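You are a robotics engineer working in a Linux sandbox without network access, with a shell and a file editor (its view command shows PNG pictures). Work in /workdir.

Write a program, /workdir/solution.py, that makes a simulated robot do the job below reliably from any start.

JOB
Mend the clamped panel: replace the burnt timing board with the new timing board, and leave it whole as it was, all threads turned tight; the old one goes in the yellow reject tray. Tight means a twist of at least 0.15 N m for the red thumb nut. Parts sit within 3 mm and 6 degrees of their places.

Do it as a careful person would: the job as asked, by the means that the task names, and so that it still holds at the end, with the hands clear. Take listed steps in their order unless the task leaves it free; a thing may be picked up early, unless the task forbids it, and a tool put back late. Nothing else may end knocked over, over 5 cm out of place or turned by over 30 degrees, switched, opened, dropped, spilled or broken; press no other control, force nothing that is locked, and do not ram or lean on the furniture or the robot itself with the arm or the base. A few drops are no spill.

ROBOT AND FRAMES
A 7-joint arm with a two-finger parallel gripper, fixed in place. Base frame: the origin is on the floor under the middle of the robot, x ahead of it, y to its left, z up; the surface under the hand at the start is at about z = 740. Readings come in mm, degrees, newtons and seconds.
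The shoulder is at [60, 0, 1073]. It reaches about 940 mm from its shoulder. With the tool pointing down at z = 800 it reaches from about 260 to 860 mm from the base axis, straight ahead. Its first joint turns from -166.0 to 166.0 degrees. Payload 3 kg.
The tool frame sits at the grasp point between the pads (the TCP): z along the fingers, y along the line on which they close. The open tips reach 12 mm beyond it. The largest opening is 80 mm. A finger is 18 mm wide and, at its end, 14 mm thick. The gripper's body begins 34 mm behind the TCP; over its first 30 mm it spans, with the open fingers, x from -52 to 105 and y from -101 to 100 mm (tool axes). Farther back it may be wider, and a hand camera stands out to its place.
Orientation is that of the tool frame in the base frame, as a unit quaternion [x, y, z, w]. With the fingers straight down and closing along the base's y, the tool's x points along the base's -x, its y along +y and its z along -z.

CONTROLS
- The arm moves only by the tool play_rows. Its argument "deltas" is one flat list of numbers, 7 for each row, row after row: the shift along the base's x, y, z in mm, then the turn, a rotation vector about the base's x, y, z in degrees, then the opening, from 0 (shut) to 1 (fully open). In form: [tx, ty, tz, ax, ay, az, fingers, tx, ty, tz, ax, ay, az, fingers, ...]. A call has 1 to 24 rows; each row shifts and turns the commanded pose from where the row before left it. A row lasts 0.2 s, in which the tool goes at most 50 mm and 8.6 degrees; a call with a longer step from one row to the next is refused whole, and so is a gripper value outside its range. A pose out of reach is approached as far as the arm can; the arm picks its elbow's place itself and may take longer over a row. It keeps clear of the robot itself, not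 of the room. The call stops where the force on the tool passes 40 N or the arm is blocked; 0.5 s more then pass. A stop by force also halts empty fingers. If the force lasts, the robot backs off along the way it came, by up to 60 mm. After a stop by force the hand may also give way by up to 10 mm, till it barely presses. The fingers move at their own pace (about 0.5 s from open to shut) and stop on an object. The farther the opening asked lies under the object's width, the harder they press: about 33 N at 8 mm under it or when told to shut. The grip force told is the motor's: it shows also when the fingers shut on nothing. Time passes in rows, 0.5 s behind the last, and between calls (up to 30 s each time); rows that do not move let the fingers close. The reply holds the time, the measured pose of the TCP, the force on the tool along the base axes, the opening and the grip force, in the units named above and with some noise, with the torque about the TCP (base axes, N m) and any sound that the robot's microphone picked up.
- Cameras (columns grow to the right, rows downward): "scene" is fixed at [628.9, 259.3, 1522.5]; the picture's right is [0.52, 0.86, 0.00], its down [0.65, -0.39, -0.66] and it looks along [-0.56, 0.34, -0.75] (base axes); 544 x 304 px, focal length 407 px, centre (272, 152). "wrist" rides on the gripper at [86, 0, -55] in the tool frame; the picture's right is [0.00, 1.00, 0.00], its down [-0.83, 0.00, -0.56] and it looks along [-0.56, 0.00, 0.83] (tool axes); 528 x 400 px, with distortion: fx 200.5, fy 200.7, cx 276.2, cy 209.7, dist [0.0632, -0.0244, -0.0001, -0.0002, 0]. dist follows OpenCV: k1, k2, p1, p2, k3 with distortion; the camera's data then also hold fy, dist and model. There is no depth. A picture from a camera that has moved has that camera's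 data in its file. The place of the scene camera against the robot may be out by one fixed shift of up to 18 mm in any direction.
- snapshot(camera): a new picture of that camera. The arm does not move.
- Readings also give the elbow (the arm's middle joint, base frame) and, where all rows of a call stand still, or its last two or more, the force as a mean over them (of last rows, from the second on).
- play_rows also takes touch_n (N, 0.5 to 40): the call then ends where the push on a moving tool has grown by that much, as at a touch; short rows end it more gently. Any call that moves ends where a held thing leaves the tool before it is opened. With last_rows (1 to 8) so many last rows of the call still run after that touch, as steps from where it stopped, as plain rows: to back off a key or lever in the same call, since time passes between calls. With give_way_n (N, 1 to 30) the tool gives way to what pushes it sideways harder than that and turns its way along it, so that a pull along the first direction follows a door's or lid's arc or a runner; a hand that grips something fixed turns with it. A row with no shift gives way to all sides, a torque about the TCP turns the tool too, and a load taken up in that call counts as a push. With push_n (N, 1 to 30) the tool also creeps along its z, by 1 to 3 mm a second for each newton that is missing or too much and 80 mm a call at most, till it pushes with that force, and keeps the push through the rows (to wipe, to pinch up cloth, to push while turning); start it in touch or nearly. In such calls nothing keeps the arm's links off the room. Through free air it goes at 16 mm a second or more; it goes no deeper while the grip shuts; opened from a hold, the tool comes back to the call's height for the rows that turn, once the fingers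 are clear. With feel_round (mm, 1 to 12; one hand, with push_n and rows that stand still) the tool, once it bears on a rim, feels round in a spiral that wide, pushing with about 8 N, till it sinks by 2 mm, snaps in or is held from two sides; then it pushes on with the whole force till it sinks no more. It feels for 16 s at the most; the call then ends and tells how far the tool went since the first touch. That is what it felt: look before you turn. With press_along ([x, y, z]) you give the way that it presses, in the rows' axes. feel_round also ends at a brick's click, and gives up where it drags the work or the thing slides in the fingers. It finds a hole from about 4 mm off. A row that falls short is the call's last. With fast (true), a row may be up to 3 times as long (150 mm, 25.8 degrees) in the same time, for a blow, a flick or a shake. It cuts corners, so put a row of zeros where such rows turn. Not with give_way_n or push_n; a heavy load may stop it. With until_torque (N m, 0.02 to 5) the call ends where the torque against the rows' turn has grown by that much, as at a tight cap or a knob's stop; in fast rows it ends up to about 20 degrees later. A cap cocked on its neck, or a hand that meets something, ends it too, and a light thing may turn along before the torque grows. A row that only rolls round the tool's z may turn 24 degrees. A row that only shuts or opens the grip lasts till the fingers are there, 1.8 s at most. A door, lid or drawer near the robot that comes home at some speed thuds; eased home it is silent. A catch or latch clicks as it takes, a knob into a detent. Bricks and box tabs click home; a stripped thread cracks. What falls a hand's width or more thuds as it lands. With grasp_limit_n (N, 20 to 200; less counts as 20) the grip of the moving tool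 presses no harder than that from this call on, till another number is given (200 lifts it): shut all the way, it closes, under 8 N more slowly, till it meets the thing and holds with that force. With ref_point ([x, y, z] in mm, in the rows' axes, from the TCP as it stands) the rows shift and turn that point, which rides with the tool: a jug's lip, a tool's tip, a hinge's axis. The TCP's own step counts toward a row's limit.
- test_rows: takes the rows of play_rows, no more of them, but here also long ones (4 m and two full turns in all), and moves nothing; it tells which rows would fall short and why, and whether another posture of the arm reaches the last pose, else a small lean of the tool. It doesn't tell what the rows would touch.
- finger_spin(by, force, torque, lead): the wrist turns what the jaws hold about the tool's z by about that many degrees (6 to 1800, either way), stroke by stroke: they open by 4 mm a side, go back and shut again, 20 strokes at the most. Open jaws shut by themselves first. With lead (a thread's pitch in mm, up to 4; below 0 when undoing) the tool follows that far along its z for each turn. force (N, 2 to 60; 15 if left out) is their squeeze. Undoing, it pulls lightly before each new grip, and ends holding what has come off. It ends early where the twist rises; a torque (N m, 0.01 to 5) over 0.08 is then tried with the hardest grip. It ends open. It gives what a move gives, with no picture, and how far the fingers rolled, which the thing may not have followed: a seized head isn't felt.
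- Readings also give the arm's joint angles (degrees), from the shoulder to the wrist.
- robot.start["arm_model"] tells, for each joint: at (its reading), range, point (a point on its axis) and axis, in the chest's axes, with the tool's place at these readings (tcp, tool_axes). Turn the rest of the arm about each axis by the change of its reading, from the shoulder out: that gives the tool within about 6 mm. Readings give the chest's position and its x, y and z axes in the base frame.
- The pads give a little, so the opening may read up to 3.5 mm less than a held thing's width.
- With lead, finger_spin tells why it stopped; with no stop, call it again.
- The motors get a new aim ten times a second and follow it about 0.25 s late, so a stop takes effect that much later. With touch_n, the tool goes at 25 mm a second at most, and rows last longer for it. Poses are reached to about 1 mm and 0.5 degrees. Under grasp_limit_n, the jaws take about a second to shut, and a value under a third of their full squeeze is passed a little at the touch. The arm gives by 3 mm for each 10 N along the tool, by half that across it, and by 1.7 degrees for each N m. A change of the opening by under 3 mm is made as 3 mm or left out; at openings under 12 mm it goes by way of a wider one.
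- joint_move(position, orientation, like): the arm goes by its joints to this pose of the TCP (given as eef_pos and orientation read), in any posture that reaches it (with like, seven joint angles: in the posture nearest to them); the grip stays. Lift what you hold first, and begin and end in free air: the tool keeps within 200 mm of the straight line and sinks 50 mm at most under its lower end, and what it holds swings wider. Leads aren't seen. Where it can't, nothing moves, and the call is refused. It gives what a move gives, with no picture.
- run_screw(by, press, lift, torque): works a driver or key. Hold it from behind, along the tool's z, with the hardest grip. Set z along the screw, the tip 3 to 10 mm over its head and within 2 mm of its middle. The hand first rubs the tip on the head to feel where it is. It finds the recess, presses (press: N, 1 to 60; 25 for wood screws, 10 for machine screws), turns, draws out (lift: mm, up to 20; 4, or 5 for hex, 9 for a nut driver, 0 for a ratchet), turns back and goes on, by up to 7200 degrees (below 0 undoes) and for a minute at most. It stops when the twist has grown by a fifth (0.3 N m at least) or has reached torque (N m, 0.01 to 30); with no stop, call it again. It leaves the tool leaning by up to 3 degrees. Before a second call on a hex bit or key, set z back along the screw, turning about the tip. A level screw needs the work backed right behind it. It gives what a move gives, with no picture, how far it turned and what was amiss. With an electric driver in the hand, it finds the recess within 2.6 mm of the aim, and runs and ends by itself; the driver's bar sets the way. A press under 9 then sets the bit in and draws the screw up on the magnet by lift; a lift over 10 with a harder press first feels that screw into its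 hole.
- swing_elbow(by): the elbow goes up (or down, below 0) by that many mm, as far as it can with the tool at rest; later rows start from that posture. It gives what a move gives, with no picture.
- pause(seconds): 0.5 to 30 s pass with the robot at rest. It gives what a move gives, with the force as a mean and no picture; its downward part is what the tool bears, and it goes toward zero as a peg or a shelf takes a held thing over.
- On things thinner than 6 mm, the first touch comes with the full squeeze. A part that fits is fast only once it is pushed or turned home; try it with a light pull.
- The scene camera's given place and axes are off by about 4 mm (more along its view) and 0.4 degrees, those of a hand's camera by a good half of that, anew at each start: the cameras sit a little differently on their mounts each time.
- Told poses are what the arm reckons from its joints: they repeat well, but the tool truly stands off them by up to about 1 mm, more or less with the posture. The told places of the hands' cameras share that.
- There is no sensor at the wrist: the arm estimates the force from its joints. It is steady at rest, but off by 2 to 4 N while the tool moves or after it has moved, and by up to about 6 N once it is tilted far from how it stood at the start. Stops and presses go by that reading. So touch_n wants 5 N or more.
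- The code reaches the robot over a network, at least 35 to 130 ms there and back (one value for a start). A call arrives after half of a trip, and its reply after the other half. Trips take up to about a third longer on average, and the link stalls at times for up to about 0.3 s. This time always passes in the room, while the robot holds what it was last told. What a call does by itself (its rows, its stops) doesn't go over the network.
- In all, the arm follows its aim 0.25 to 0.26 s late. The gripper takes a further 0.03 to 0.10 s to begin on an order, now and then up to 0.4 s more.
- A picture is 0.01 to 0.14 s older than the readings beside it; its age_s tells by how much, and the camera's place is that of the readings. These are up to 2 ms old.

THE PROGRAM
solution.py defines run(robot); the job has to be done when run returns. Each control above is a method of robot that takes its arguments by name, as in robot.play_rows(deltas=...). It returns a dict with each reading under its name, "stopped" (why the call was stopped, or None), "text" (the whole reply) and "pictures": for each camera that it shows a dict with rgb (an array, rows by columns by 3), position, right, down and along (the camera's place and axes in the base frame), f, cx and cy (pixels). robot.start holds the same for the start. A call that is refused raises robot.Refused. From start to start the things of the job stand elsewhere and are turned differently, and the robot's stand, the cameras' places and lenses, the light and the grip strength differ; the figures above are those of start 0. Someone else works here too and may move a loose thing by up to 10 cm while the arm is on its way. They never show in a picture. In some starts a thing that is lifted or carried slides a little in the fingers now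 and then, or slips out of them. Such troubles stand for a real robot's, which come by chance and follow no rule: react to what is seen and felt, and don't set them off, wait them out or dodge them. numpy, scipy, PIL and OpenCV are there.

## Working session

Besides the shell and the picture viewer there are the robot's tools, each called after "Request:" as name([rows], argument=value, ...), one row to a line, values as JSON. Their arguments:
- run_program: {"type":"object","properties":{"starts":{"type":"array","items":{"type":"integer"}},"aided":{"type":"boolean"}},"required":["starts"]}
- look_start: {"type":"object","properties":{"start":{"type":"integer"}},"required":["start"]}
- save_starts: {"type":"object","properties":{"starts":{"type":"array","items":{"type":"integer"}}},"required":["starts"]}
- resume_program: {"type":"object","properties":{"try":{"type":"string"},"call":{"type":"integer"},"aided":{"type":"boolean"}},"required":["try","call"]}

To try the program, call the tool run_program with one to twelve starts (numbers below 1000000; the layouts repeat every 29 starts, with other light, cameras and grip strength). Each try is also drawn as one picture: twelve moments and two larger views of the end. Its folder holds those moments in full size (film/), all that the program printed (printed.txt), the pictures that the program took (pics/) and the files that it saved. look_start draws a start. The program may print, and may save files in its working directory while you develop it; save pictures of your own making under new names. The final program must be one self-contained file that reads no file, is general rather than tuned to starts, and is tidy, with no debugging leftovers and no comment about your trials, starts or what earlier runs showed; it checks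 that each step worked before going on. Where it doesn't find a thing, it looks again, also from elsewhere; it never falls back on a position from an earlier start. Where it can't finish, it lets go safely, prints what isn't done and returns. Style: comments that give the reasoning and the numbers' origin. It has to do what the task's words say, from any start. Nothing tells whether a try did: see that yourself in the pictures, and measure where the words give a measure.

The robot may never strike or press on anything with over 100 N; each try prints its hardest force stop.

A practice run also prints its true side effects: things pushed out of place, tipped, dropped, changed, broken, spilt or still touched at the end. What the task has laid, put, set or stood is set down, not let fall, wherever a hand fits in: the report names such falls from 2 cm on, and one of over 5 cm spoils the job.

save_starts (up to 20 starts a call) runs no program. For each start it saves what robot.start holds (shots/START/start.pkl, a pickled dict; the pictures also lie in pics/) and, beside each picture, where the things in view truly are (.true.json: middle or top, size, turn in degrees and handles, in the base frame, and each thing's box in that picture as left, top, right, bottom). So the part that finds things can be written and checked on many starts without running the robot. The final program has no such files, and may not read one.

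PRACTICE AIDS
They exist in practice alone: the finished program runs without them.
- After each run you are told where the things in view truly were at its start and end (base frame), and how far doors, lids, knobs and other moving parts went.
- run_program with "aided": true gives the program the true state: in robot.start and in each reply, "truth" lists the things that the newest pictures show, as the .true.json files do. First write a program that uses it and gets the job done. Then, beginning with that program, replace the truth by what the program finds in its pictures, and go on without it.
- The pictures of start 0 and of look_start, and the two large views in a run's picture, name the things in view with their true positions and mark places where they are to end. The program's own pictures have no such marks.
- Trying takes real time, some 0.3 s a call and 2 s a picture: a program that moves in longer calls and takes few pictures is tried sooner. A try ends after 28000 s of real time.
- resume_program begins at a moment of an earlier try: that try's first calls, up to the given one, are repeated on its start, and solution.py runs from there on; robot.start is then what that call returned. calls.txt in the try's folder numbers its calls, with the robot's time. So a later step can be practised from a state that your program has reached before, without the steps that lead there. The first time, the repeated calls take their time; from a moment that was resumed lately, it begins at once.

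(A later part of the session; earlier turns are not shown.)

```bash
cd /workdir; cat src/a_core.py
```

```text
"""Mends the clamped panel: swaps its burnt timing board for the new one.

The thumb nuts, the shield cover and the two cable links come off and wait on the bench; the burnt
board goes into the reject tray; then all is built up again round the new board. Each part is found
in the hand camera's pictures just before it is taken, by fitting its known outline to the edges.
Lengths are in mm, angles in degrees, forces in N.
"""
import copy
import itertools
from dataclasses import dataclass
from functools import partial

import cv2
import numpy as np
from scipy.ndimage import map_coordinates
from scipy.spatial.transform import Rotation

# ---------------------------------------------------------------- poses

def pose(x=0.0, y=0.0, z=0.0, yaw=0.0):
    """A level frame as a 4 x 4 matrix."""
    frame = np.eye(4)
    frame[:3, :3] = Rotation.from_euler("z", yaw, degrees=True).as_matrix()
    frame[:3, 3] = x, y, z
    return frame


DOWN = np.diag([1.0, -1.0, -1.0, 1.0])  # turns a level frame into a tool that points down


def moved(frame, step):
    """The frame shifted by step[:3] and turned about its origin by step[3:] (base axes)."""
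    new = frame.copy()
    new[:3, :3] = Rotation.from_rotvec(step[3:], degrees=True).as_matrix() @ frame[:3, :3]
    new[:3, 3] += step[:3]
    return new


def lifted(frame, height):
    return moved(frame, [0, 0, height, 0, 0, 0])


def between(start, end):
    """The step that moved() needs to get from one frame to the other."""
    turn = Rotation.from_matrix(end[:3, :3] @ start[:3, :3].T).as_rotvec(degrees=True)
    return np.r_[end[:3, 3] - start[:3, 3], turn]


def place(frame, points):
    return np.asarray(points, float) @ frame[:3, :3].T + frame[:3, 3]


def inverse(frame):
    return np.linalg.inv(frame)


def yaw_of(frame):
    return np.degrees(np.arctan2(frame[1, 0], frame[0, 0]))


def tilt_of(frame):
    return np.degrees(np.arccos(np.clip(abs(frame[2, 2]), 0, 1)))


def wrap(angle, period=360.0):
    return (angle + period / 2) % period - period / 2


def grid(half_x, half_y, cell):
    """Points of the xy plane round the origin, with rows along y and columns along x."""
    x, y = np.meshgrid(*(np.arange(-half, half + cell / 2, cell) for half in (half_x, half_y)))
    return np.stack([x, y, 0 * x], -1)


# ---------------------------------------------------------------- pictures

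# Weights of red, green and blue that make a part stand out from what lies round it.
TINTS = {
    "orange": (1, 0, -1), "not orange": (-1, 0, 1), "red": (1, -1, 0), "blue": (-1, 0, 1),
    "green": (-1, 1, 0), "cream": (1, 0, 0), "dark": (-0.4, -0.4, -0.2), "grey": (0.4, 0.4, 0.2),
}


def camera_of(picture):
    frame = np.eye(4)
    frame[:3] = np.column_stack([picture[key] for key in ("right", "down", "along", "position")])
    return frame


class View:
    """One picture with its camera's told frame. `mount` is that frame's error in its own axes."""

    def __init__(self, picture, told, mount=np.zeros(6), tool=None, opening=0.0):
        self.rgb = np.asarray(picture["rgb"], np.float32)
        self.told = told
        self.camera = self.told @ moved(np.eye(4), mount)
        self.focal = np.array([picture["f"], picture.get("fy", picture["f"])], float)
        self.centre = np.array([picture["cx"], picture["cy"]], float)
        self.dist = np.array(picture.get("dist", np.zeros(5)), float)
        self.tool = tool
        self.tints = {}
        self.clear = np.ones(self.rgb.shape[:2], np.uint8)
        if tool is not None:
            self._mask_hand(opening)

    def _mask_hand(self, opening):
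        """Blanks the gripper's body and the fingers, which slant outward from the pads."""
        self.clear[int(0.94 * len(self.clear)):] = 0
        for side in (1, -1):
            for piece in (((10.5, 2, 13), (-8, 2, 14)), ((-2, 8, 16), (-34, 16, 29))):
                self.blank(place(self.tool, [(x, side * (opening / 2 + y), z) for z, *ys in piece
                                             for y in ys for x in (-9.5, 9.5)]))

    def blank(self, points):
        """Takes what lies behind a body with these corners out of the picture."""
        pixels = self.project(points).clip(-2000, 2000).round().astype(np.int32)
        cv2.fillConvexPoly(self.clear, cv2.convexHull(pixels), 0)

    def project(self, points, camera=None):
        local = place(inverse(self.camera if camera is None else camera), points)
        xy = local[..., :2] / np.maximum(local[..., 2:], 1e-6)
        x, y = xy[..., 0], xy[..., 1]
        # The lens formula folds back beyond the picture's corners (r * r = 3), so it is held there.
        r2 = np.minimum(x * x + y * y, 3.0)
        k1, k2, p1, p2, k3 = self.dist
        xy = xy * (1 + r2 * (k1 + r2 * (k2 + r2 * k3)) + 2 * (p1 * y + p2 * x).clip(-0.1, 0.1))[..., None]
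        return (xy + r2[..., None] * [p2, p1]) * self.focal + self.centre

    def on_level(self, pixels, z):
        """Where the sight lines of these pixels meet the height z (those that do)."""
        lens = np.array([[self.focal[0], 0, self.centre[0]], [0, self.focal[1], self.centre[1]], [0, 0, 1]])
        if not len(pixels):
            return np.zeros((0, 3))
        flat = cv2.undistortPoints(np.array(pixels, float)[:, None], lens, self.dist)[:, 0]
        rays = np.column_stack([flat, np.ones(len(flat))]) @ self.camera[:3, :3].T
        rays = rays[rays[:, 2] < -0.05]
        return self.camera[:3, 3] + rays * (z - self.camera[2, 3]) / rays[:, 2:]

    def shows(self, pixels):
        """Which of these pixels lie in the picture and aren't hidden by the hand."""
        height, width = self.clear.shape
        u, v = np.moveaxis(np.round(pixels).clip(-1, 10000).astype(int), -1, 0)
        inside = (u >= 0) & (u < width) & (v >= 0) & (v < height)
        return inside & (self.clear[v.clip(0, height - 1), u.clip(0, width - 1)] > 0)

    def tint(self, name):
        if name not in self.tints:
            self.tints[name] = cv2.GaussianBlur(self.rgb @ np.float32(TINTS[name]), (0, 0), 0.7)
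        return self.tints[name]

    def from_above(self, frame, half_x, half_y, cell):
        """The frame's xy plane as a map (rows along y, columns along x), and where it is seen."""
        pixels = self.project(place(frame, grid(half_x, half_y, cell))).clip(-9, 9999)
        rgb = cv2.remap(self.rgb, pixels.astype(np.float32), None, cv2.INTER_LINEAR)
        return rgb, self.shows(pixels)


# ---------------------------------------------------------------- outlines and their fit

EDGE_NOISE = 0.7  # pixels; more than one edge point's scatter, since neighbours err alike
GOOD_FIT = 0.5    # share of an outline that has to be met; shade and other parts hide some of it
POOR_FIT = 0.35   # what is enough where the part is expected anyway


class Outline:
    """Points along an edge of a part, across which a tint falls outward.

    `wall` is the depth of a wall of the same colour under the edge: where that wall faces
    the camera, the visible border is its foot. None leaves those points out.
    """

    def __init__(self, points, normals, tint, wall=0.0, weight=1.0):
        self.points, self.normals = np.array(points, float), np.array(normals, float)
        self.tint, self.wall, self.weight = tint, wall, weight


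def ring(x, y, z, radius, tint, count=16, **options):
    angles = np.arange(count) * 2 * np.pi / count
    normals = np.column_stack([np.cos(angles), np.sin(angles), 0 * angles])
    return Outline(np.array([x, y, z]) + radius * normals, normals, tint, **options)


def box(x, y, z, length, width, tint, counts=(8, 8), sides=("+x", "-x", "+y", "-y"), **options):
    points, normals = [], []
    for side in sides:
        axis, sign = "xy".index(side[1]), float(side[0] + "1")
        size = np.array([length, width, 0.0])
        normal, along = sign * np.eye(3)[axis], np.eye(3)[1 - axis]
        for share in (np.arange(counts[1 - axis]) + 1) / (counts[1 - axis] + 1) - 0.5:
            points.append(np.array([x, y, z]) + size * (normal / 2 + share * along))
            normals.append(normal)
    return Outline(points, normals, tint, **options)


def find_edges(view, outlines, frame, reach):
    """Looks for each outline point's edge within `reach` pixels across it.

    Gives the points (part axes), the picture's directions across the edge, the edge's place
    along these, its weight, and the number of points that should have been seen.
    """
    found, expected = [], 0
    offsets = np.arange(-np.ceil(reach) - 1, np.ceil(reach) + 1.1, 0.5)
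    eye = place(inverse(frame), view.camera[:3, 3])
    for outline in outlines:
        points, normals = outline.points.copy(), outline.normals
        facing = np.sum((eye - points) * normals, 1) > 0
        if outline.wall is not None:
            points[:, 2] -= facing * outline.wall
        pixels = view.project(place(frame, points))
        along = view.project(place(frame, points + 0.2 * np.cross(normals, [0, 0, 1]))) - pixels
        along /= np.linalg.norm(along, axis=1, keepdims=True) + 1e-9
        across = along[:, ::-1] * [1, -1]
        outward = view.project(place(frame, points + 0.2 * normals)) - pixels
        across *= np.sign(np.sum(across * outward, 1))[:, None]
        seen = view.shows(pixels) & view.shows(pixels + 2 * across) & view.shows(pixels - 2 * across)
        if outline.wall is None:
            seen &= ~facing
        line = pixels[:, None] + offsets[:, None] * across[:, None]
        profile = np.mean([map_coordinates(view.tint(outline.tint), (line + s * along[:, None]).T[::-1],
                                           order=1, mode="nearest").T for s in (-0.7, 0.7)], 0)
        fall = profile[:, :-2] - profile[:, 2:]
        if outline.tint == "grey":  # bare metal is lighter or darker than its ground, by the light
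            fall = abs(fall)
        # Of two like edges the nearer one counts.
        best = np.argmax((fall * (1 - 0.5 * (offsets[1:-1] / offsets[-1]) ** 2))[:, 1:-1], 1) + 1
        before, peak, after = (fall[np.arange(len(best)), best + i] for i in (-1, 0, 1))
        shift = offsets[best + 1] + 0.25 * (after - before) / np.maximum(2 * peak - before - after, 1e-6)
        good = seen & (peak > 3.5) & (peak >= np.maximum(before, after))  # 3.5 levels is over the grain
        weight = outline.weight * np.clip(peak / 10, 0, 1)
        rows = np.column_stack([points, across, np.sum(pixels * across, 1) + shift, weight])
        found.append(rows[good])
        expected += seen.sum()
    found = np.vstack(found)
    return found[:, :3], found[:, 3:5], found[:, 5], found[:, 6], expected


def fit(views, outlines, frame, slack, reaches=(7, 4, 2.5), mount_slack=None):
    """Moves a frame till its outlines lie on the pictures' edges.

    `slack` tells how far the frame may be off (three shifts in mm, three turns in degrees).
    With `mount_slack` the camera's mount is fitted too. Gives the frame, the share of the
    outline that was met within a pixel, and the mount.
    """
    slack = np.r_[slack, mount_slack] if mount_slack is not None else np.array(slack, float)
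    change, share = np.zeros(len(slack)), 0.0

    def misses(change):
        trial = moved(frame, change[:6])
        cameras = [v.told @ moved(np.eye(4), change[6:]) if len(change) > 6 else None for v in views]
        return np.concatenate([np.sum(view.project(place(trial, points), camera) * across, 1) - edge
                               for view, camera, (points, across, edge, _, _)
                               in zip(views, cameras, edges)])

    for reach in reaches:
        edges = [find_edges(view, outlines, moved(frame, change[:6]), reach) for view in views]
        weights = np.concatenate([edge[3] for edge in edges])
        if len(weights) < 12:
            return frame, 0.0, change[6:]
        for _ in range(5):  # Gauss-Newton; edges far off the rest count for little
            miss = misses(change)
            slopes = np.column_stack([(misses(change + 0.01 * unit) - miss) / 0.01
                                      for unit in np.eye(len(change))])
            weighted = slopes.T * weights / (1 + (miss / (reach / 4)) ** 2) / EDGE_NOISE ** 2
            change = change - np.linalg.solve(weighted @ slopes + np.diag(slack ** -2),
                                              weighted @ miss + change * slack ** -2)
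        if len(change) > 6:
            for view in views:
                view.camera = view.told @ moved(np.eye(4), change[6:])
        share = np.sum(abs(misses(change)) < 1.0) / sum(edge[4] for edge in edges)
    return moved(frame, change[:6]), share, change[6:]


# Hue range (degrees) and least saturation of each colour, wide enough for shade and colour cast.
COLOURS = {"red": (-18, 13, 0.42), "orange": (15, 43, 0.55), "yellow": (35, 66, 0.62),
           "green": (125, 180, 0.35), "blue": (203, 240, 0.62)}


def coloured(rgb, colour):
    """Where a picture has that colour. Black is what is under half as bright as its surroundings."""
    hue, saturation, value = cv2.split(cv2.cvtColor(cv2.GaussianBlur(rgb, (0, 0), 0.7), cv2.COLOR_RGB2HSV))
    if colour == "black":
        return value < 0.5 * cv2.morphologyEx(value, cv2.MORPH_CLOSE, np.ones((45, 45), np.uint8))
    low, high, least = COLOURS[colour]
    return ((hue - low) % 360 < high - low) & (saturation > least) & (value > 18)


def patches(view, frame, colour, length, width, radius, count):
    """Where a frame's plane shows a rectangle of that colour and size best: frames along its length."""
    cell = 1.0 if length < 60 else 2.0
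    rgb, seen = view.from_above(frame, radius, radius, cell)
    mask = np.uint8(coloured(rgb, colour) & seen)
    if length > 60:  # fills in what a board carries: chips, a label, and a burn mark 35 mm wide
        mask = cv2.morphologyEx(mask, cv2.MORPH_CLOSE, cv2.getStructuringElement(cv2.MORPH_ELLIPSE, (21, 21)))
    # What is hidden speaks a little against a patch, both inside it and round it.
    inside = np.where(seen, mask, 0.3).astype(np.float32)
    outside = np.where(seen, inside, 0.15).astype(np.float32)
    half = int((np.hypot(length, width) / 2 + 9) / cell)
    y, x = np.mgrid[-half:half + 1, -half:half + 1] * cell
    scores, angles = [], np.arange(0, 180, 6 if length > 60 else 12)
    for angle in np.radians(angles):
        beyond = np.maximum(abs(x * np.cos(angle) + y * np.sin(angle)) - length / 2,
                            abs(y * np.cos(angle) - x * np.sin(angle)) - width / 2)
        core, rim = np.float32(beyond < 0), np.float32((beyond > 0) & (beyond < 6))
        scores.append(cv2.filter2D(inside, -1, core / core.sum(), borderType=cv2.BORDER_CONSTANT)
                      - cv2.filter2D(outside, -1, rim / rim.sum(), borderType=cv2.BORDER_REPLICATE))
    best, which = np.max(scores, 0), np.argmax(scores, 0)
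    found = []
    while len(found) < count and best.max() > 0.28:
        row, column = np.unravel_index(np.argmax(best), best.shape)
        found.append(frame @ pose(column * cell - radius, row * cell - radius, 0, angles[which[row, column]]))
        cv2.circle(best, (int(column), int(row)), int(0.8 * width / cell), 0, -1)
    return found


def fit_silhouette(view, patch, colour, length, width):
    """Moves and tilts a patch's frame till the rectangle covers the blot of that colour which lies
    there. The blot is filled in, so that no inner edge misleads the fit and it can reach far."""
    outline = box(0, 0, 0, length, width, "blot")
    mask = np.uint8(coloured(view.rgb, colour)) & view.clear
    labels = cv2.connectedComponents(cv2.morphologyEx(mask, cv2.MORPH_CLOSE, np.ones((3, 3), np.uint8)))[1]
    pixels = view.project(place(patch, outline.points)).clip(-2000, 2000).astype(np.int32)
    counts = np.bincount(labels[cv2.fillConvexPoly(0 * mask, cv2.convexHull(pixels), 1) & mask > 0], minlength=1)
    blot = cv2.findNonZero(np.isin(labels, np.flatnonzero(counts > 0.1 * counts.max())) & mask)
    if blot is None:
        return patch
    sketch = copy.copy(view)
    filled = cv2.fillConvexPoly(0 * mask, cv2.convexHull(blot), 100)
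    sketch.tints = {"blot": cv2.GaussianBlur(np.float32(filled), (0, 0), 1)}
    return fit([sketch], [outline], patch, (25, 25, 25, length / 5, length / 5, 15), (30, 20, 12, 6))[0]
```

```bash
cd /workdir; cat src/b_parts.py src/c_arm.py
```

```text
# ---------------------------------------------------------------- the panel and its parts
# Sizes are in mm and were measured on the parts. The panel's frame lies on the bench under the
# middle between the two studs, with x along them and y toward the back. A part's frame lies at
# its foot. A block is (x, y, length, width, top): the room that something takes up.

SIDES = (1, -1)
STUD_X, STUD_TIP = 47.0, 61.0
CLAMPS = [(124.0 * side, y) for side in SIDES for y in (-86.0, 66.0)]
PANEL_TOP, CLAMP_TOP, STRIP_TOP, SINK_TOP = 20.0, 22.6, 32.5, 65.0
PANEL_EDGE = -93.0         # y of the base's front edge
FRONT, RIGHT = -90.0, 0.0  # directions in the panel's frame
MAKESHIFT = 3              # the rank from which a grasp isn't good enough to fit a part with

PANEL_OUTLINES = (
    [box(x, y, CLAMP_TOP, 27.3, 27.3, "orange", (5, 5), wall=None) for x, y in CLAMPS]
    + [ring(x, y, CLAMP_TOP + 1.2, 4.0, "not orange", 12) for x, y in CLAMPS]
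    + [box(84 * side, -54.8, STRIP_TOP, 32.4, 16, "green", (5, 2), ("+y", "+x" if side > 0 else "-x"))
       for side in SIDES])
PANEL_COLOURS = {"green": [(0, -55, 200, 16, STRIP_TOP)],
                 "orange": [(x, y, 28, 28, 24) for x, y in CLAMPS]}
PANEL_BLOCKS = ([(0, -10, 268, 172, PANEL_TOP), (0, -10, 268, 182, 8.5)]  # the base and its foot
                + PANEL_COLOURS["green"] + PANEL_COLOURS["orange"]
                + [block for side in SIDES for block in (
                    (30 * side, -52, 32, 9, 36.5),        # the strip's sockets
                    (30 * side, -27, 6, 6, 31.5),         # posts under the board
                    (STUD_X * side, 0, 12, 12, 31.5),
                    (STUD_X * side, 0, 5, 5, STUD_TIP))])


def corners(block, foot=0.0):
    x, y, length, width, top = block
    return [(x + i * length / 2, y + j * width / 2, z) for i in SIDES for j in SIDES for z in (foot, top)]


def net(xs, ys, zs, spacing):
    """Points through a box, at most `spacing` apart."""
    axes = [np.linspace(low, high, int(np.ceil(abs(high - low) / spacing)) + 1) for low, high in (xs, ys, zs)]
    return np.stack(np.meshgrid(*axes), -1).reshape(-1, 3)


class Grasp:
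    """Where the tool takes a part (part's frame), how far it opens, and the width it then reads.

    The fingertips reach 12 mm under the tool's point. A grasp `by_touch` sets them down on the part.
    `lean` turns the tool about its own x and y. The higher its `rank`, the less a grasp is liked.
    """

    def __init__(self, x, y, z, yaw, opening, width, rank=0, by_touch=False, lean=(0, 0)):
        self.tool = pose(x, y, z, yaw) @ DOWN @ moved(np.eye(4), [0, 0, 0, *lean, 0])
        self.opening, self.width, self.rank, self.by_touch = opening, width, rank, by_touch


@dataclass
class Shape:
    """A thing as it lies one way up: how it looks, and how it is taken."""

    outlines: list
    patch: tuple         # its colour, and that patch's middle, length, width and direction
    blocks: list
    grasps: list         # the usual one first
    period: int = 360    # the turn after which it is the same again; 0 for a round part
    topple: tuple = ()   # of a wrong way up: how far beyond an edge and over it it is let go, to turn over

    @property
    def top(self):
        return max(block[4] for block in self.blocks)

    @property
    def small(self):
        return self.patch[2] < 40

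    def points(self):
        """A net of points over its underside, in its own frame."""
        x, y, length, width, _ = self.blocks[0]
        return net((x - length / 2, x + length / 2), (y - width / 2, y + width / 2), (0, 0), 8)

    def corners(self):
        return [corner for block in self.blocks for corner in corners(block)]

    def apart(self, one, other):
        """How far its corners move, at the most, from one frame to the other."""
        if not self.period:
            axis = [(0, 0, 0), (0, 0, self.top)]
            return np.linalg.norm(place(one, axis) - place(other, axis), axis=1).max()
        return min(np.linalg.norm(place(one @ pose(yaw=turn), self.corners()) - place(other, self.corners()),
                                  axis=1).max() for turn in range(0, 360, self.period))


class Part:
    """A loose thing: where it belongs and where it was last seen. All else is told by its present shape."""

    def __init__(self, name, shapes, home=None, facing=FRONT, parking=(0, -170)):
        self.name = name
        self.shapes, self.shape = shapes, shapes[0]  # the right way up first
        self.home = home        # its frame in the panel's
        self.facing = facing    # the side on which the hand's camera is best kept
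        self.parking = parking  # about where it can wait, in the panel's frame
        self.frame = None
        self.astray = False     # it has fallen, and `frame` is only a guess
        self.failed = []        # the tool's poses in which it couldn't be taken

    def __getattr__(self, name):
        return getattr(self.shape, name)


def thumb_nut(name, side, parking):
    """A red disc on a narrower boss. The fingertips end level with the disc's lower edge."""
    def arch(y, radius, xs):
        """The edge of one of its round faces, when it stands on its rim."""
        rise = np.sqrt(radius ** 2 - np.square(xs))
        return Outline([(x, y, 12.3 + z) for x, z in zip(xs, rise)], [(0, np.sign(y), 0)] * len(xs), "red", 2 * rise)

    hole, blocks = ring(0, 0, 14, 2.55, "dark", 10), [(0, 0, 24, 24, 14)]
    upright = Shape([ring(0, 0, 14, 12.5, "red", 32, wall=9.5), hole], ("red", (0, 0, 10), 29, 25, 0),
                    blocks, [Grasp(0, 0, 15.5, 0, 34, 24.3)], 0)
    upside_down = Shape([ring(0, 0, 9.5, 12.5, "red", 32, wall=9.5), hole], ("red", (0, 0, 6), 29, 25, 0),
                        blocks, [Grasp(0, 0, 14, 0, 34, 24.3)], 0, (7, 1))
    on_rim = Shape([box(0, 2.2, 16, 25, 9.5, "red", (0, 6), ("+x", "-x"), wall=8), arch(7, 12.5, range(-10, 11, 2)),
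                    arch(-2.5, 12.5, (-11, -10, -9, 9, 10, 11)), arch(-7, 7, range(-5, 6, 2))],
                   ("red", (0, 0, 12), 25, 18, 0), [(0, 0, 24, 14, 24.5)],
                   [Grasp(0, y, 21.5, yaw, 34, 24.3, bool(y)) for y in (0, 7, -4) for yaw in (-90, 90)]
                   + [Grasp(x, 0, 21.5, yaw, 26, 13.5, 2) for x in (5, -5) for yaw in (0, 180)], 360, (3, 1))
    return Part(name, [upright, upside_down, on_rim], pose(STUD_X * side, 0, 50), FRONT, parking)


def cable_link(name, side, parking):
    """An amber plate on two plugs. It is taken by the plugs' backs, else across them; there the
    fingertips have to stay higher, or they bear on the sockets' ends before it is home."""
    def off_middle(z, rank):
        """Grasps for a tight corner: toward the plugs' ends, or across one plug."""
        return [grasp for way in SIDES for grasp in (Grasp(7 * way, 0, z, RIGHT, 39, 30.1, rank),
                                                     Grasp(0, 10 * way, z, FRONT, 34, 25.2, rank))]

    blocks = [(0, 0, 26, 31, 9)]
    upright = Shape([box(0, 0, 9, 26.2, 30.9, "orange", (10, 10), wall=1.6)], ("orange", (0, 0, 9), 31, 26, 90),
                    blocks, [Grasp(0, 0, 15.5, RIGHT, 39, 30.1), Grasp(0, 0, 18, FRONT, 34, 25.2, 1)]
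                    + off_middle(16, MAKESHIFT), 180)
    plugs = [outline for y, inner, outer in ((12.2, "-y", "+y"), (-12.2, "+y", "-y")) for outline in (
        box(0, y, 9, 26, 6.5, "not orange", (8, 0), (inner,), wall=7),
        box(0, y, 9, 26, 6.5, "dark", (6, 3), (outer, "+x", "-x"), wall=None))]
    upside_down = Shape([box(0, 0, 2, 26, 14, "orange", (0, 8), ("+x", "-x"), wall=2)] + plugs,
                        ("orange", (0, 0, 3), 26, 18, 0), blocks,
                        [Grasp(0, 0, 15, RIGHT, 39, 30.1)] + off_middle(15, 1), 180, (7, 15))
    on_edge = Shape([box(3, 0, 26, 3, width, "orange", (0, width // 3), (face,), wall=26)
                     for width, face in ((31, "+x"), (18, "-x"))]
                    + [box(-1, y, 26, 7, 6.5, "dark", (4, 3), ("-x", outer), wall=26)
                       for y, outer in ((12.2, "+y"), (-12.2, "-y"))],
                    ("orange", (3, 0, 16), 31, 10, 90), [(0, 0, 9, 31, 26)],
                    [Grasp(0, 0, 27, yaw, 39, 30.1) for yaw in (0, 180)], 360, (3, 1))
    return Part(name, [upright, upside_down, on_edge], pose(30 * side, -39.8, 35), RIGHT, parking)


def shield_cover():
    """It is taken by its black heat sink, whose finned back gives no clean edge."""
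    outlines = ([box(0, -12, 32, 30, 40, "dark", (6, 6), ("+x", "-x", "-y"), wall=15),
                 box(0, -22, 17, 127.5, 85.5, "grey", (10, 7), weight=0.5)]
                + [ring(STUD_X * side, 0, 17, 2.8, "dark", 10) for side in SIDES])
    shape = Shape(outlines, ("black", (0, -12, 24), 46, 32, 90), [(0, -22, 128, 86, 17), (0, -12, 30, 40, 32)],
                  [Grasp(0, -12, 31, FRONT, 42, 29.7)])
    return Part("shield cover", [shape], pose(0, 0, 33), FRONT, (-74, -134))


def board_grasps():
    """A board is taken across its edges where it lies high, and by a socket's ends where it lies flat.

    For one that has fallen askew there are makeshifts: the hand half a turn round, off the middle,
    or leaning against the board by up to 16 degrees, which the pads' friction still holds.
    """
    for flip in (0, 1):
        for x, (roll, pitch) in itertools.product((0, -36, 36), ((0, 0), (0, 16), (0, -16), (14, 0), (-14, 0))):
            # Under a roll one edge lies 6 mm farther down the pads, so they go that much deeper.
            yield Grasp(x, -10, 8.5 - 6 * bool(roll), RIGHT + 180 * flip, 62, 48.8,
                        flip + MAKESHIFT * bool(x or roll or pitch), lean=(roll, pitch))
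        for side, (y, pitch) in itertools.product(SIDES, ((0, 0), (7, 0), (0, 16), (0, -16))):
            # Under a pitch the fingertips touch 2 mm sooner, with one corner.
            yield Grasp(-30 * side, y - 28, 14.1 + 2 * bool(pitch), FRONT + 180 * flip, 38, 30.8,
                        1 + flip + MAKESHIFT * bool(y or pitch), True, (0, pitch))


def timing_board(name, colour, facing):
    outlines = ([box(0, -9.9, 1.8, 111.7, 50.1, colour, (14, 8))]
                + [ring(STUD_X * side, 0, 1.7, 6.1, "cream", 16) for side in SIDES]
                + [box(30 * side, -28, 4.5, 27, 8.2, "cream", (5, 1), ("+y", "-y"), weight=0.3)
                   for side in SIDES])
    blocks = [(0, -10, 112, 50, 1.6)] + [(30 * side, -28, 31, 9, 5) for side in SIDES]
    shape = Shape(outlines, (colour, (0, -12.3, 1.6), 111, 45, 0), blocks, list(board_grasps()))
    return Part(name, [shape], pose(0, 0, 31.5), facing)


def board_rest():
    """The new board comes on its two ribs. It is never looked for: it lies under that board."""
    blocks = [(0, -10, 110, 60, 4)] + [(32 * side, -10, 8, 44, 18) for side in SIDES]
    return Part("board rest", [Shape([], ("pink", (0, -10, 4), 110, 60, 0), blocks, [])])


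def reject_tray():
    walls = [wall for side in SIDES for wall in ((55 * side, 0, 5, 160, 22), (0, 77.5 * side, 115, 5, 22))]
    return Part("reject tray", [Shape([box(0, 0, 22, 115, 160, "orange", (12, 16), wall=None)],
                                      ("yellow", (0, 0, 16), 160, 115, 90), [(0, 0, 115, 160, 4)] + walls, [], 180)])


# ---------------------------------------------------------------- the arm

class GiveUp(Exception):
    """A step can't be finished."""


class Mishap(Exception):
    """A part has got away or isn't where it was seen: the step starts again."""


FINGER_TIP = 12.0  # mm beyond the tool's point
TOUCH = 7.0        # N; the force reading wanders by up to 4 N in a move
STILL = np.zeros(6)
WRIST_HEIGHT, WRIST_REACH = 210.0, 795.0  # mm over the tool, and from the shoulder (stretched: 807)
OVERHEAD = 1080.0  # the tool's height that clears the instruction boards (1005 mm) on the bench
NEAREST = 300.0    # mm from the base axis; the told limit is 260


def hand_points(opening):
    """A net over the hand's underside (tool frame): pads, slanting fingers and body."""
    pad = net((-9, 9), (0, 14), (FINGER_TIP, FINGER_TIP), 3)
    slant = [(x, y, z) for x in (-9, 0, 9) for y, z in ((16, -4), (20, -12), (24, -20), (29, -30))]
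    finger = np.vstack([pad, slant]) + [0, opening / 2, 0]
    return np.vstack([finger, finger * [1, -1, 1], net((-52, 105), (-101, 101), (-34, -34), 9)])


class Arm:
    """Moves the tool, and keeps track of the pose that it was last told (`aim`)."""

    def __init__(self, robot):
        self.robot = robot
        model = robot.start["arm_model"]
        self.roll_range = model["range"][6]
        self.shoulder = np.add(robot.start["chest position"], model["point"][1])
        self.held_width = None  # set while a part is held, so that a slip is noticed
        self.sounds = ""
        self._read(robot.start)
        self.aim, self.opening = self.tool, self.width

    def _read(self, reply):
        self.reply = reply
        self.tool = pose(*reply["eef_pos"])
        self.tool[:3, :3] = Rotation.from_quat(reply["orientation"]).as_matrix()
        self.width = reply["grip_width"]
        self.sounds += "".join(line for line in reply["text"].split("\n") if line.startswith("heard"))

    def play(self, steps, openings=None, **options):
        """Plays one call's rows and tells whether it was stopped or fell short."""
        # The robot rounds each row to a tenth; rounding the running sum keeps that from adding up.
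        steps = np.diff(np.round(np.cumsum([STILL] + list(steps), 0), 1), axis=0)
        openings = [self.opening] * len(steps) if openings is None else openings
        rows = np.column_stack([steps, np.clip(np.array(openings) / 80, 0, 1)])
        self._read(self.robot.play_rows(deltas=rows.ravel().tolist(), **options))
        self.opening = openings[-1]
        for step in steps:
            self.aim = moved(self.aim, step)
        stopped = (bool(self.reply["stopped"]) or "out of reach" in self.reply["text"]
                   or abs(between(self.tool, self.aim)).max() > 10)
        if stopped:
            self.aim = self.tool
        if self.held_width is not None and self.width < 0.5 * self.held_width:
            raise Mishap("it slipped out of the fingers")
        return stopped

    def follow(self, frames, pace=45.0, **options):
        """Goes through the frames (`pace` mm a row), resting at each None; tells whether it was stopped."""
        steps, last = [], self.aim
        for frame in frames:
            if frame is None:
                steps += [STILL] if steps else []
                continue
            step = between(last, frame)
            if abs(step).max() > 0.05:
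                count = int(np.ceil(max(np.linalg.norm(step[:3]) / pace, np.linalg.norm(step[3:]) / 8.3)))
                steps, last = steps + [step / count] * count, frame
        return any(self.play(steps[i:i + 24], **options) for i in range(0, len(steps), 24))

    def settle(self, target):
        """Goes the last bit to a pose in free air. The tool moves in steps of 1 mm and 0.5 degrees along
        its own axes, so half a step is left alone, and only part of more is taken out at a time."""
        if all(self.follow([target], 5, touch_n=TOUCH + 2) for _ in range(3)):
            return
        axes = target[:3, :3]
        for _ in range(4):
            error = between(self.tool, target).reshape(2, 3) @ axes
            error = np.where(abs(error) > [[0.6], [0.35]], 0.65 * error, 0)
            if not error.any() or self.play([(error @ axes.T).ravel()]):
                break
        self.aim = target

    def shift(self, z, pace=20.0, **options):
        return self.follow([lifted(self.aim, z)], pace, **options)

    def feel(self, target, beyond=0.0, pace=3.0, way=(0, 0, -1)):
        """Goes along `way` till it touches, at most `beyond` past the target. Tells how far short
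        of the target it is. A stray force reading can end a move, so an early touch is tried twice."""
        def short(frame):
            return (target[:3, 3] - frame[:3, 3]) @ way

        for _ in range(4):
            before = short(self.tool)
            end = moved(self.aim, np.r_[np.array(way) * (short(self.aim) + beyond), 0, 0, 0])
            touched = self.follow([end], pace, touch_n=TOUCH)
            if not touched or min(before - short(self.tool), short(self.tool)) < 1.5:
                break
        return short(self.tool)

    def fingers(self, opening):
        self.held_width = None
        self.play([STILL], [opening])

    def within_reach(self, tool):
        """That pose, brought nearer to the shoulder or farther from the base as far as is needed."""
        rise = tool[2, 3] + WRIST_HEIGHT - self.shoulder[2]
        outward = tool[:2, 3] - self.shoulder[:2]
        farthest = np.sqrt(WRIST_REACH ** 2 - rise ** 2)
        xy = self.shoulder[:2] + outward * min(1, farthest / np.linalg.norm(outward))
        return moved(tool, np.r_[xy * max(1, NEAREST / np.linalg.norm(xy)) - tool[:2, 3], 0, 0, 0, 0])

    def turn_to(self, target):
        """The turn about the vertical to that pose that leaves the last joint nearest the middle of
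        its range, and the room then left to that joint. The joint also takes up the arm's swing."""
        swing = wrap(np.degrees(np.arctan2(target[1, 3], target[0, 3])
                                - np.arctan2(self.aim[1, 3], self.aim[0, 3])))
        turn = wrap(yaw_of(target) - yaw_of(self.aim))
        off_middle = self.reply["joint angles"][6] + swing - turn - np.mean(self.roll_range)
        return turn + off_middle - wrap(off_middle), np.ptp(self.roll_range) / 2 - abs(wrap(off_middle))

    def strain(self, tool):
        """How awkward a pose is: mm beyond the reach, and degrees within 20 of the last joint's end."""
        return (np.linalg.norm(between(tool, self.within_reach(tool))[:2])
                + max(0, 20 - self.turn_to(tool)[1]))

    def way_to(self, target, spacing):
        """Frames along the straight line to a pose."""
        turn, _ = self.turn_to(target)
        step = between(self.aim, moved(target, [0, 0, 0, 0, 0, -turn]))
        count = int(np.ceil(max(np.linalg.norm(step[:2]) / spacing, abs(turn) / 8, 1)))
        return [moved(moved(self.aim, step * share), [0, 0, 0, 0, 0, turn * share])
                for share in np.linspace(0, 1, count + 1)]

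    def wrist_turned_over(self):
        """A hand that leans in line with the forearm can turn the wrist over; it then runs into its limits."""
        return abs(self.reply["joint angles"][4]) > 90

    def tool_at(self, joints):
        """The tool's pose at these joint angles, by the arm's model."""
        model = self.robot.start["arm_model"]
        chain = pose(*self.robot.start["chest position"])
        for angle, point, axis in zip(np.subtract(joints, model["at"]), model["point"], model["axis"]):
            chain = chain @ moved(pose(*point), np.r_[0, 0, 0, angle * np.array(axis)]) @ inverse(pose(*point))
        tool = pose(*model["tcp"])
        tool[:3, :3] = Rotation.from_matrix(np.transpose(model["tool_axes"])).as_matrix()
        return chain @ tool

    def take_posture(self, joints):
        """Goes to these joint angles in parts of 60 degrees; false where the robot finds no way."""
        start = self.reply["joint angles"]
        count = int(np.ceil(abs(np.subtract(joints, start)).max() / 60))
        for like in np.linspace(start, joints, count + 1)[1:]:
            tool = self.tool_at(like)
            try:
                self._read(self.robot.joint_move(position=tool[:3, 3].tolist(), like=like.tolist(),
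                                                 orientation=Rotation.from_matrix(tool[:3, :3]).as_quat().tolist()))
            except self.robot.Refused:
                return False
            self.aim = self.tool
        return True

    def get_ready(self):
        """Takes a plain posture, elbow up, with the hand over all that stands on the bench.

        The arm may begin hooked behind the pole on its stand (at x -160, y 180; 1.5 m high). It then
        draws the hand back round the pole, and turns to the front while it stands nearly upright.
        """
        self.shift(max(0, OVERHEAD - self.aim[2, 3]), 40)
        x, y, z = self.aim[:3, 3]
        bearing = np.degrees(np.arctan2(y - self.shoulder[1], x - self.shoulder[0]))
        ready = [min(bearing, 80), -18, 0, 135, 0, 63, 0]
        if self.take_posture(ready):
            return
        way = self.way_to(self.tool_at(ready), 40)
        rows = [np.r_[between(one, other), 1] for one, other in zip(way, way[1:])]
        if "fall short" not in self.robot.test_rows(deltas=np.ravel(rows).tolist())["text"]:
            self.follow(way)
            return
        for tool in (pose(-380, 380, z, -90), pose(-420, 0, z, 0)):
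            self.follow(self.way_to(tool @ DOWN, 40))
        postures = ([150, -15, 35, 130, 0, 60, 0], [150, -10, 35, 30, 0, 60, 0], [80, -10, 0, 30, 0, 60, 0], ready)
        if not all(self.take_posture(joints) for joints in postures):
            raise Mishap("the arm doesn't get past the pole on its stand")
```

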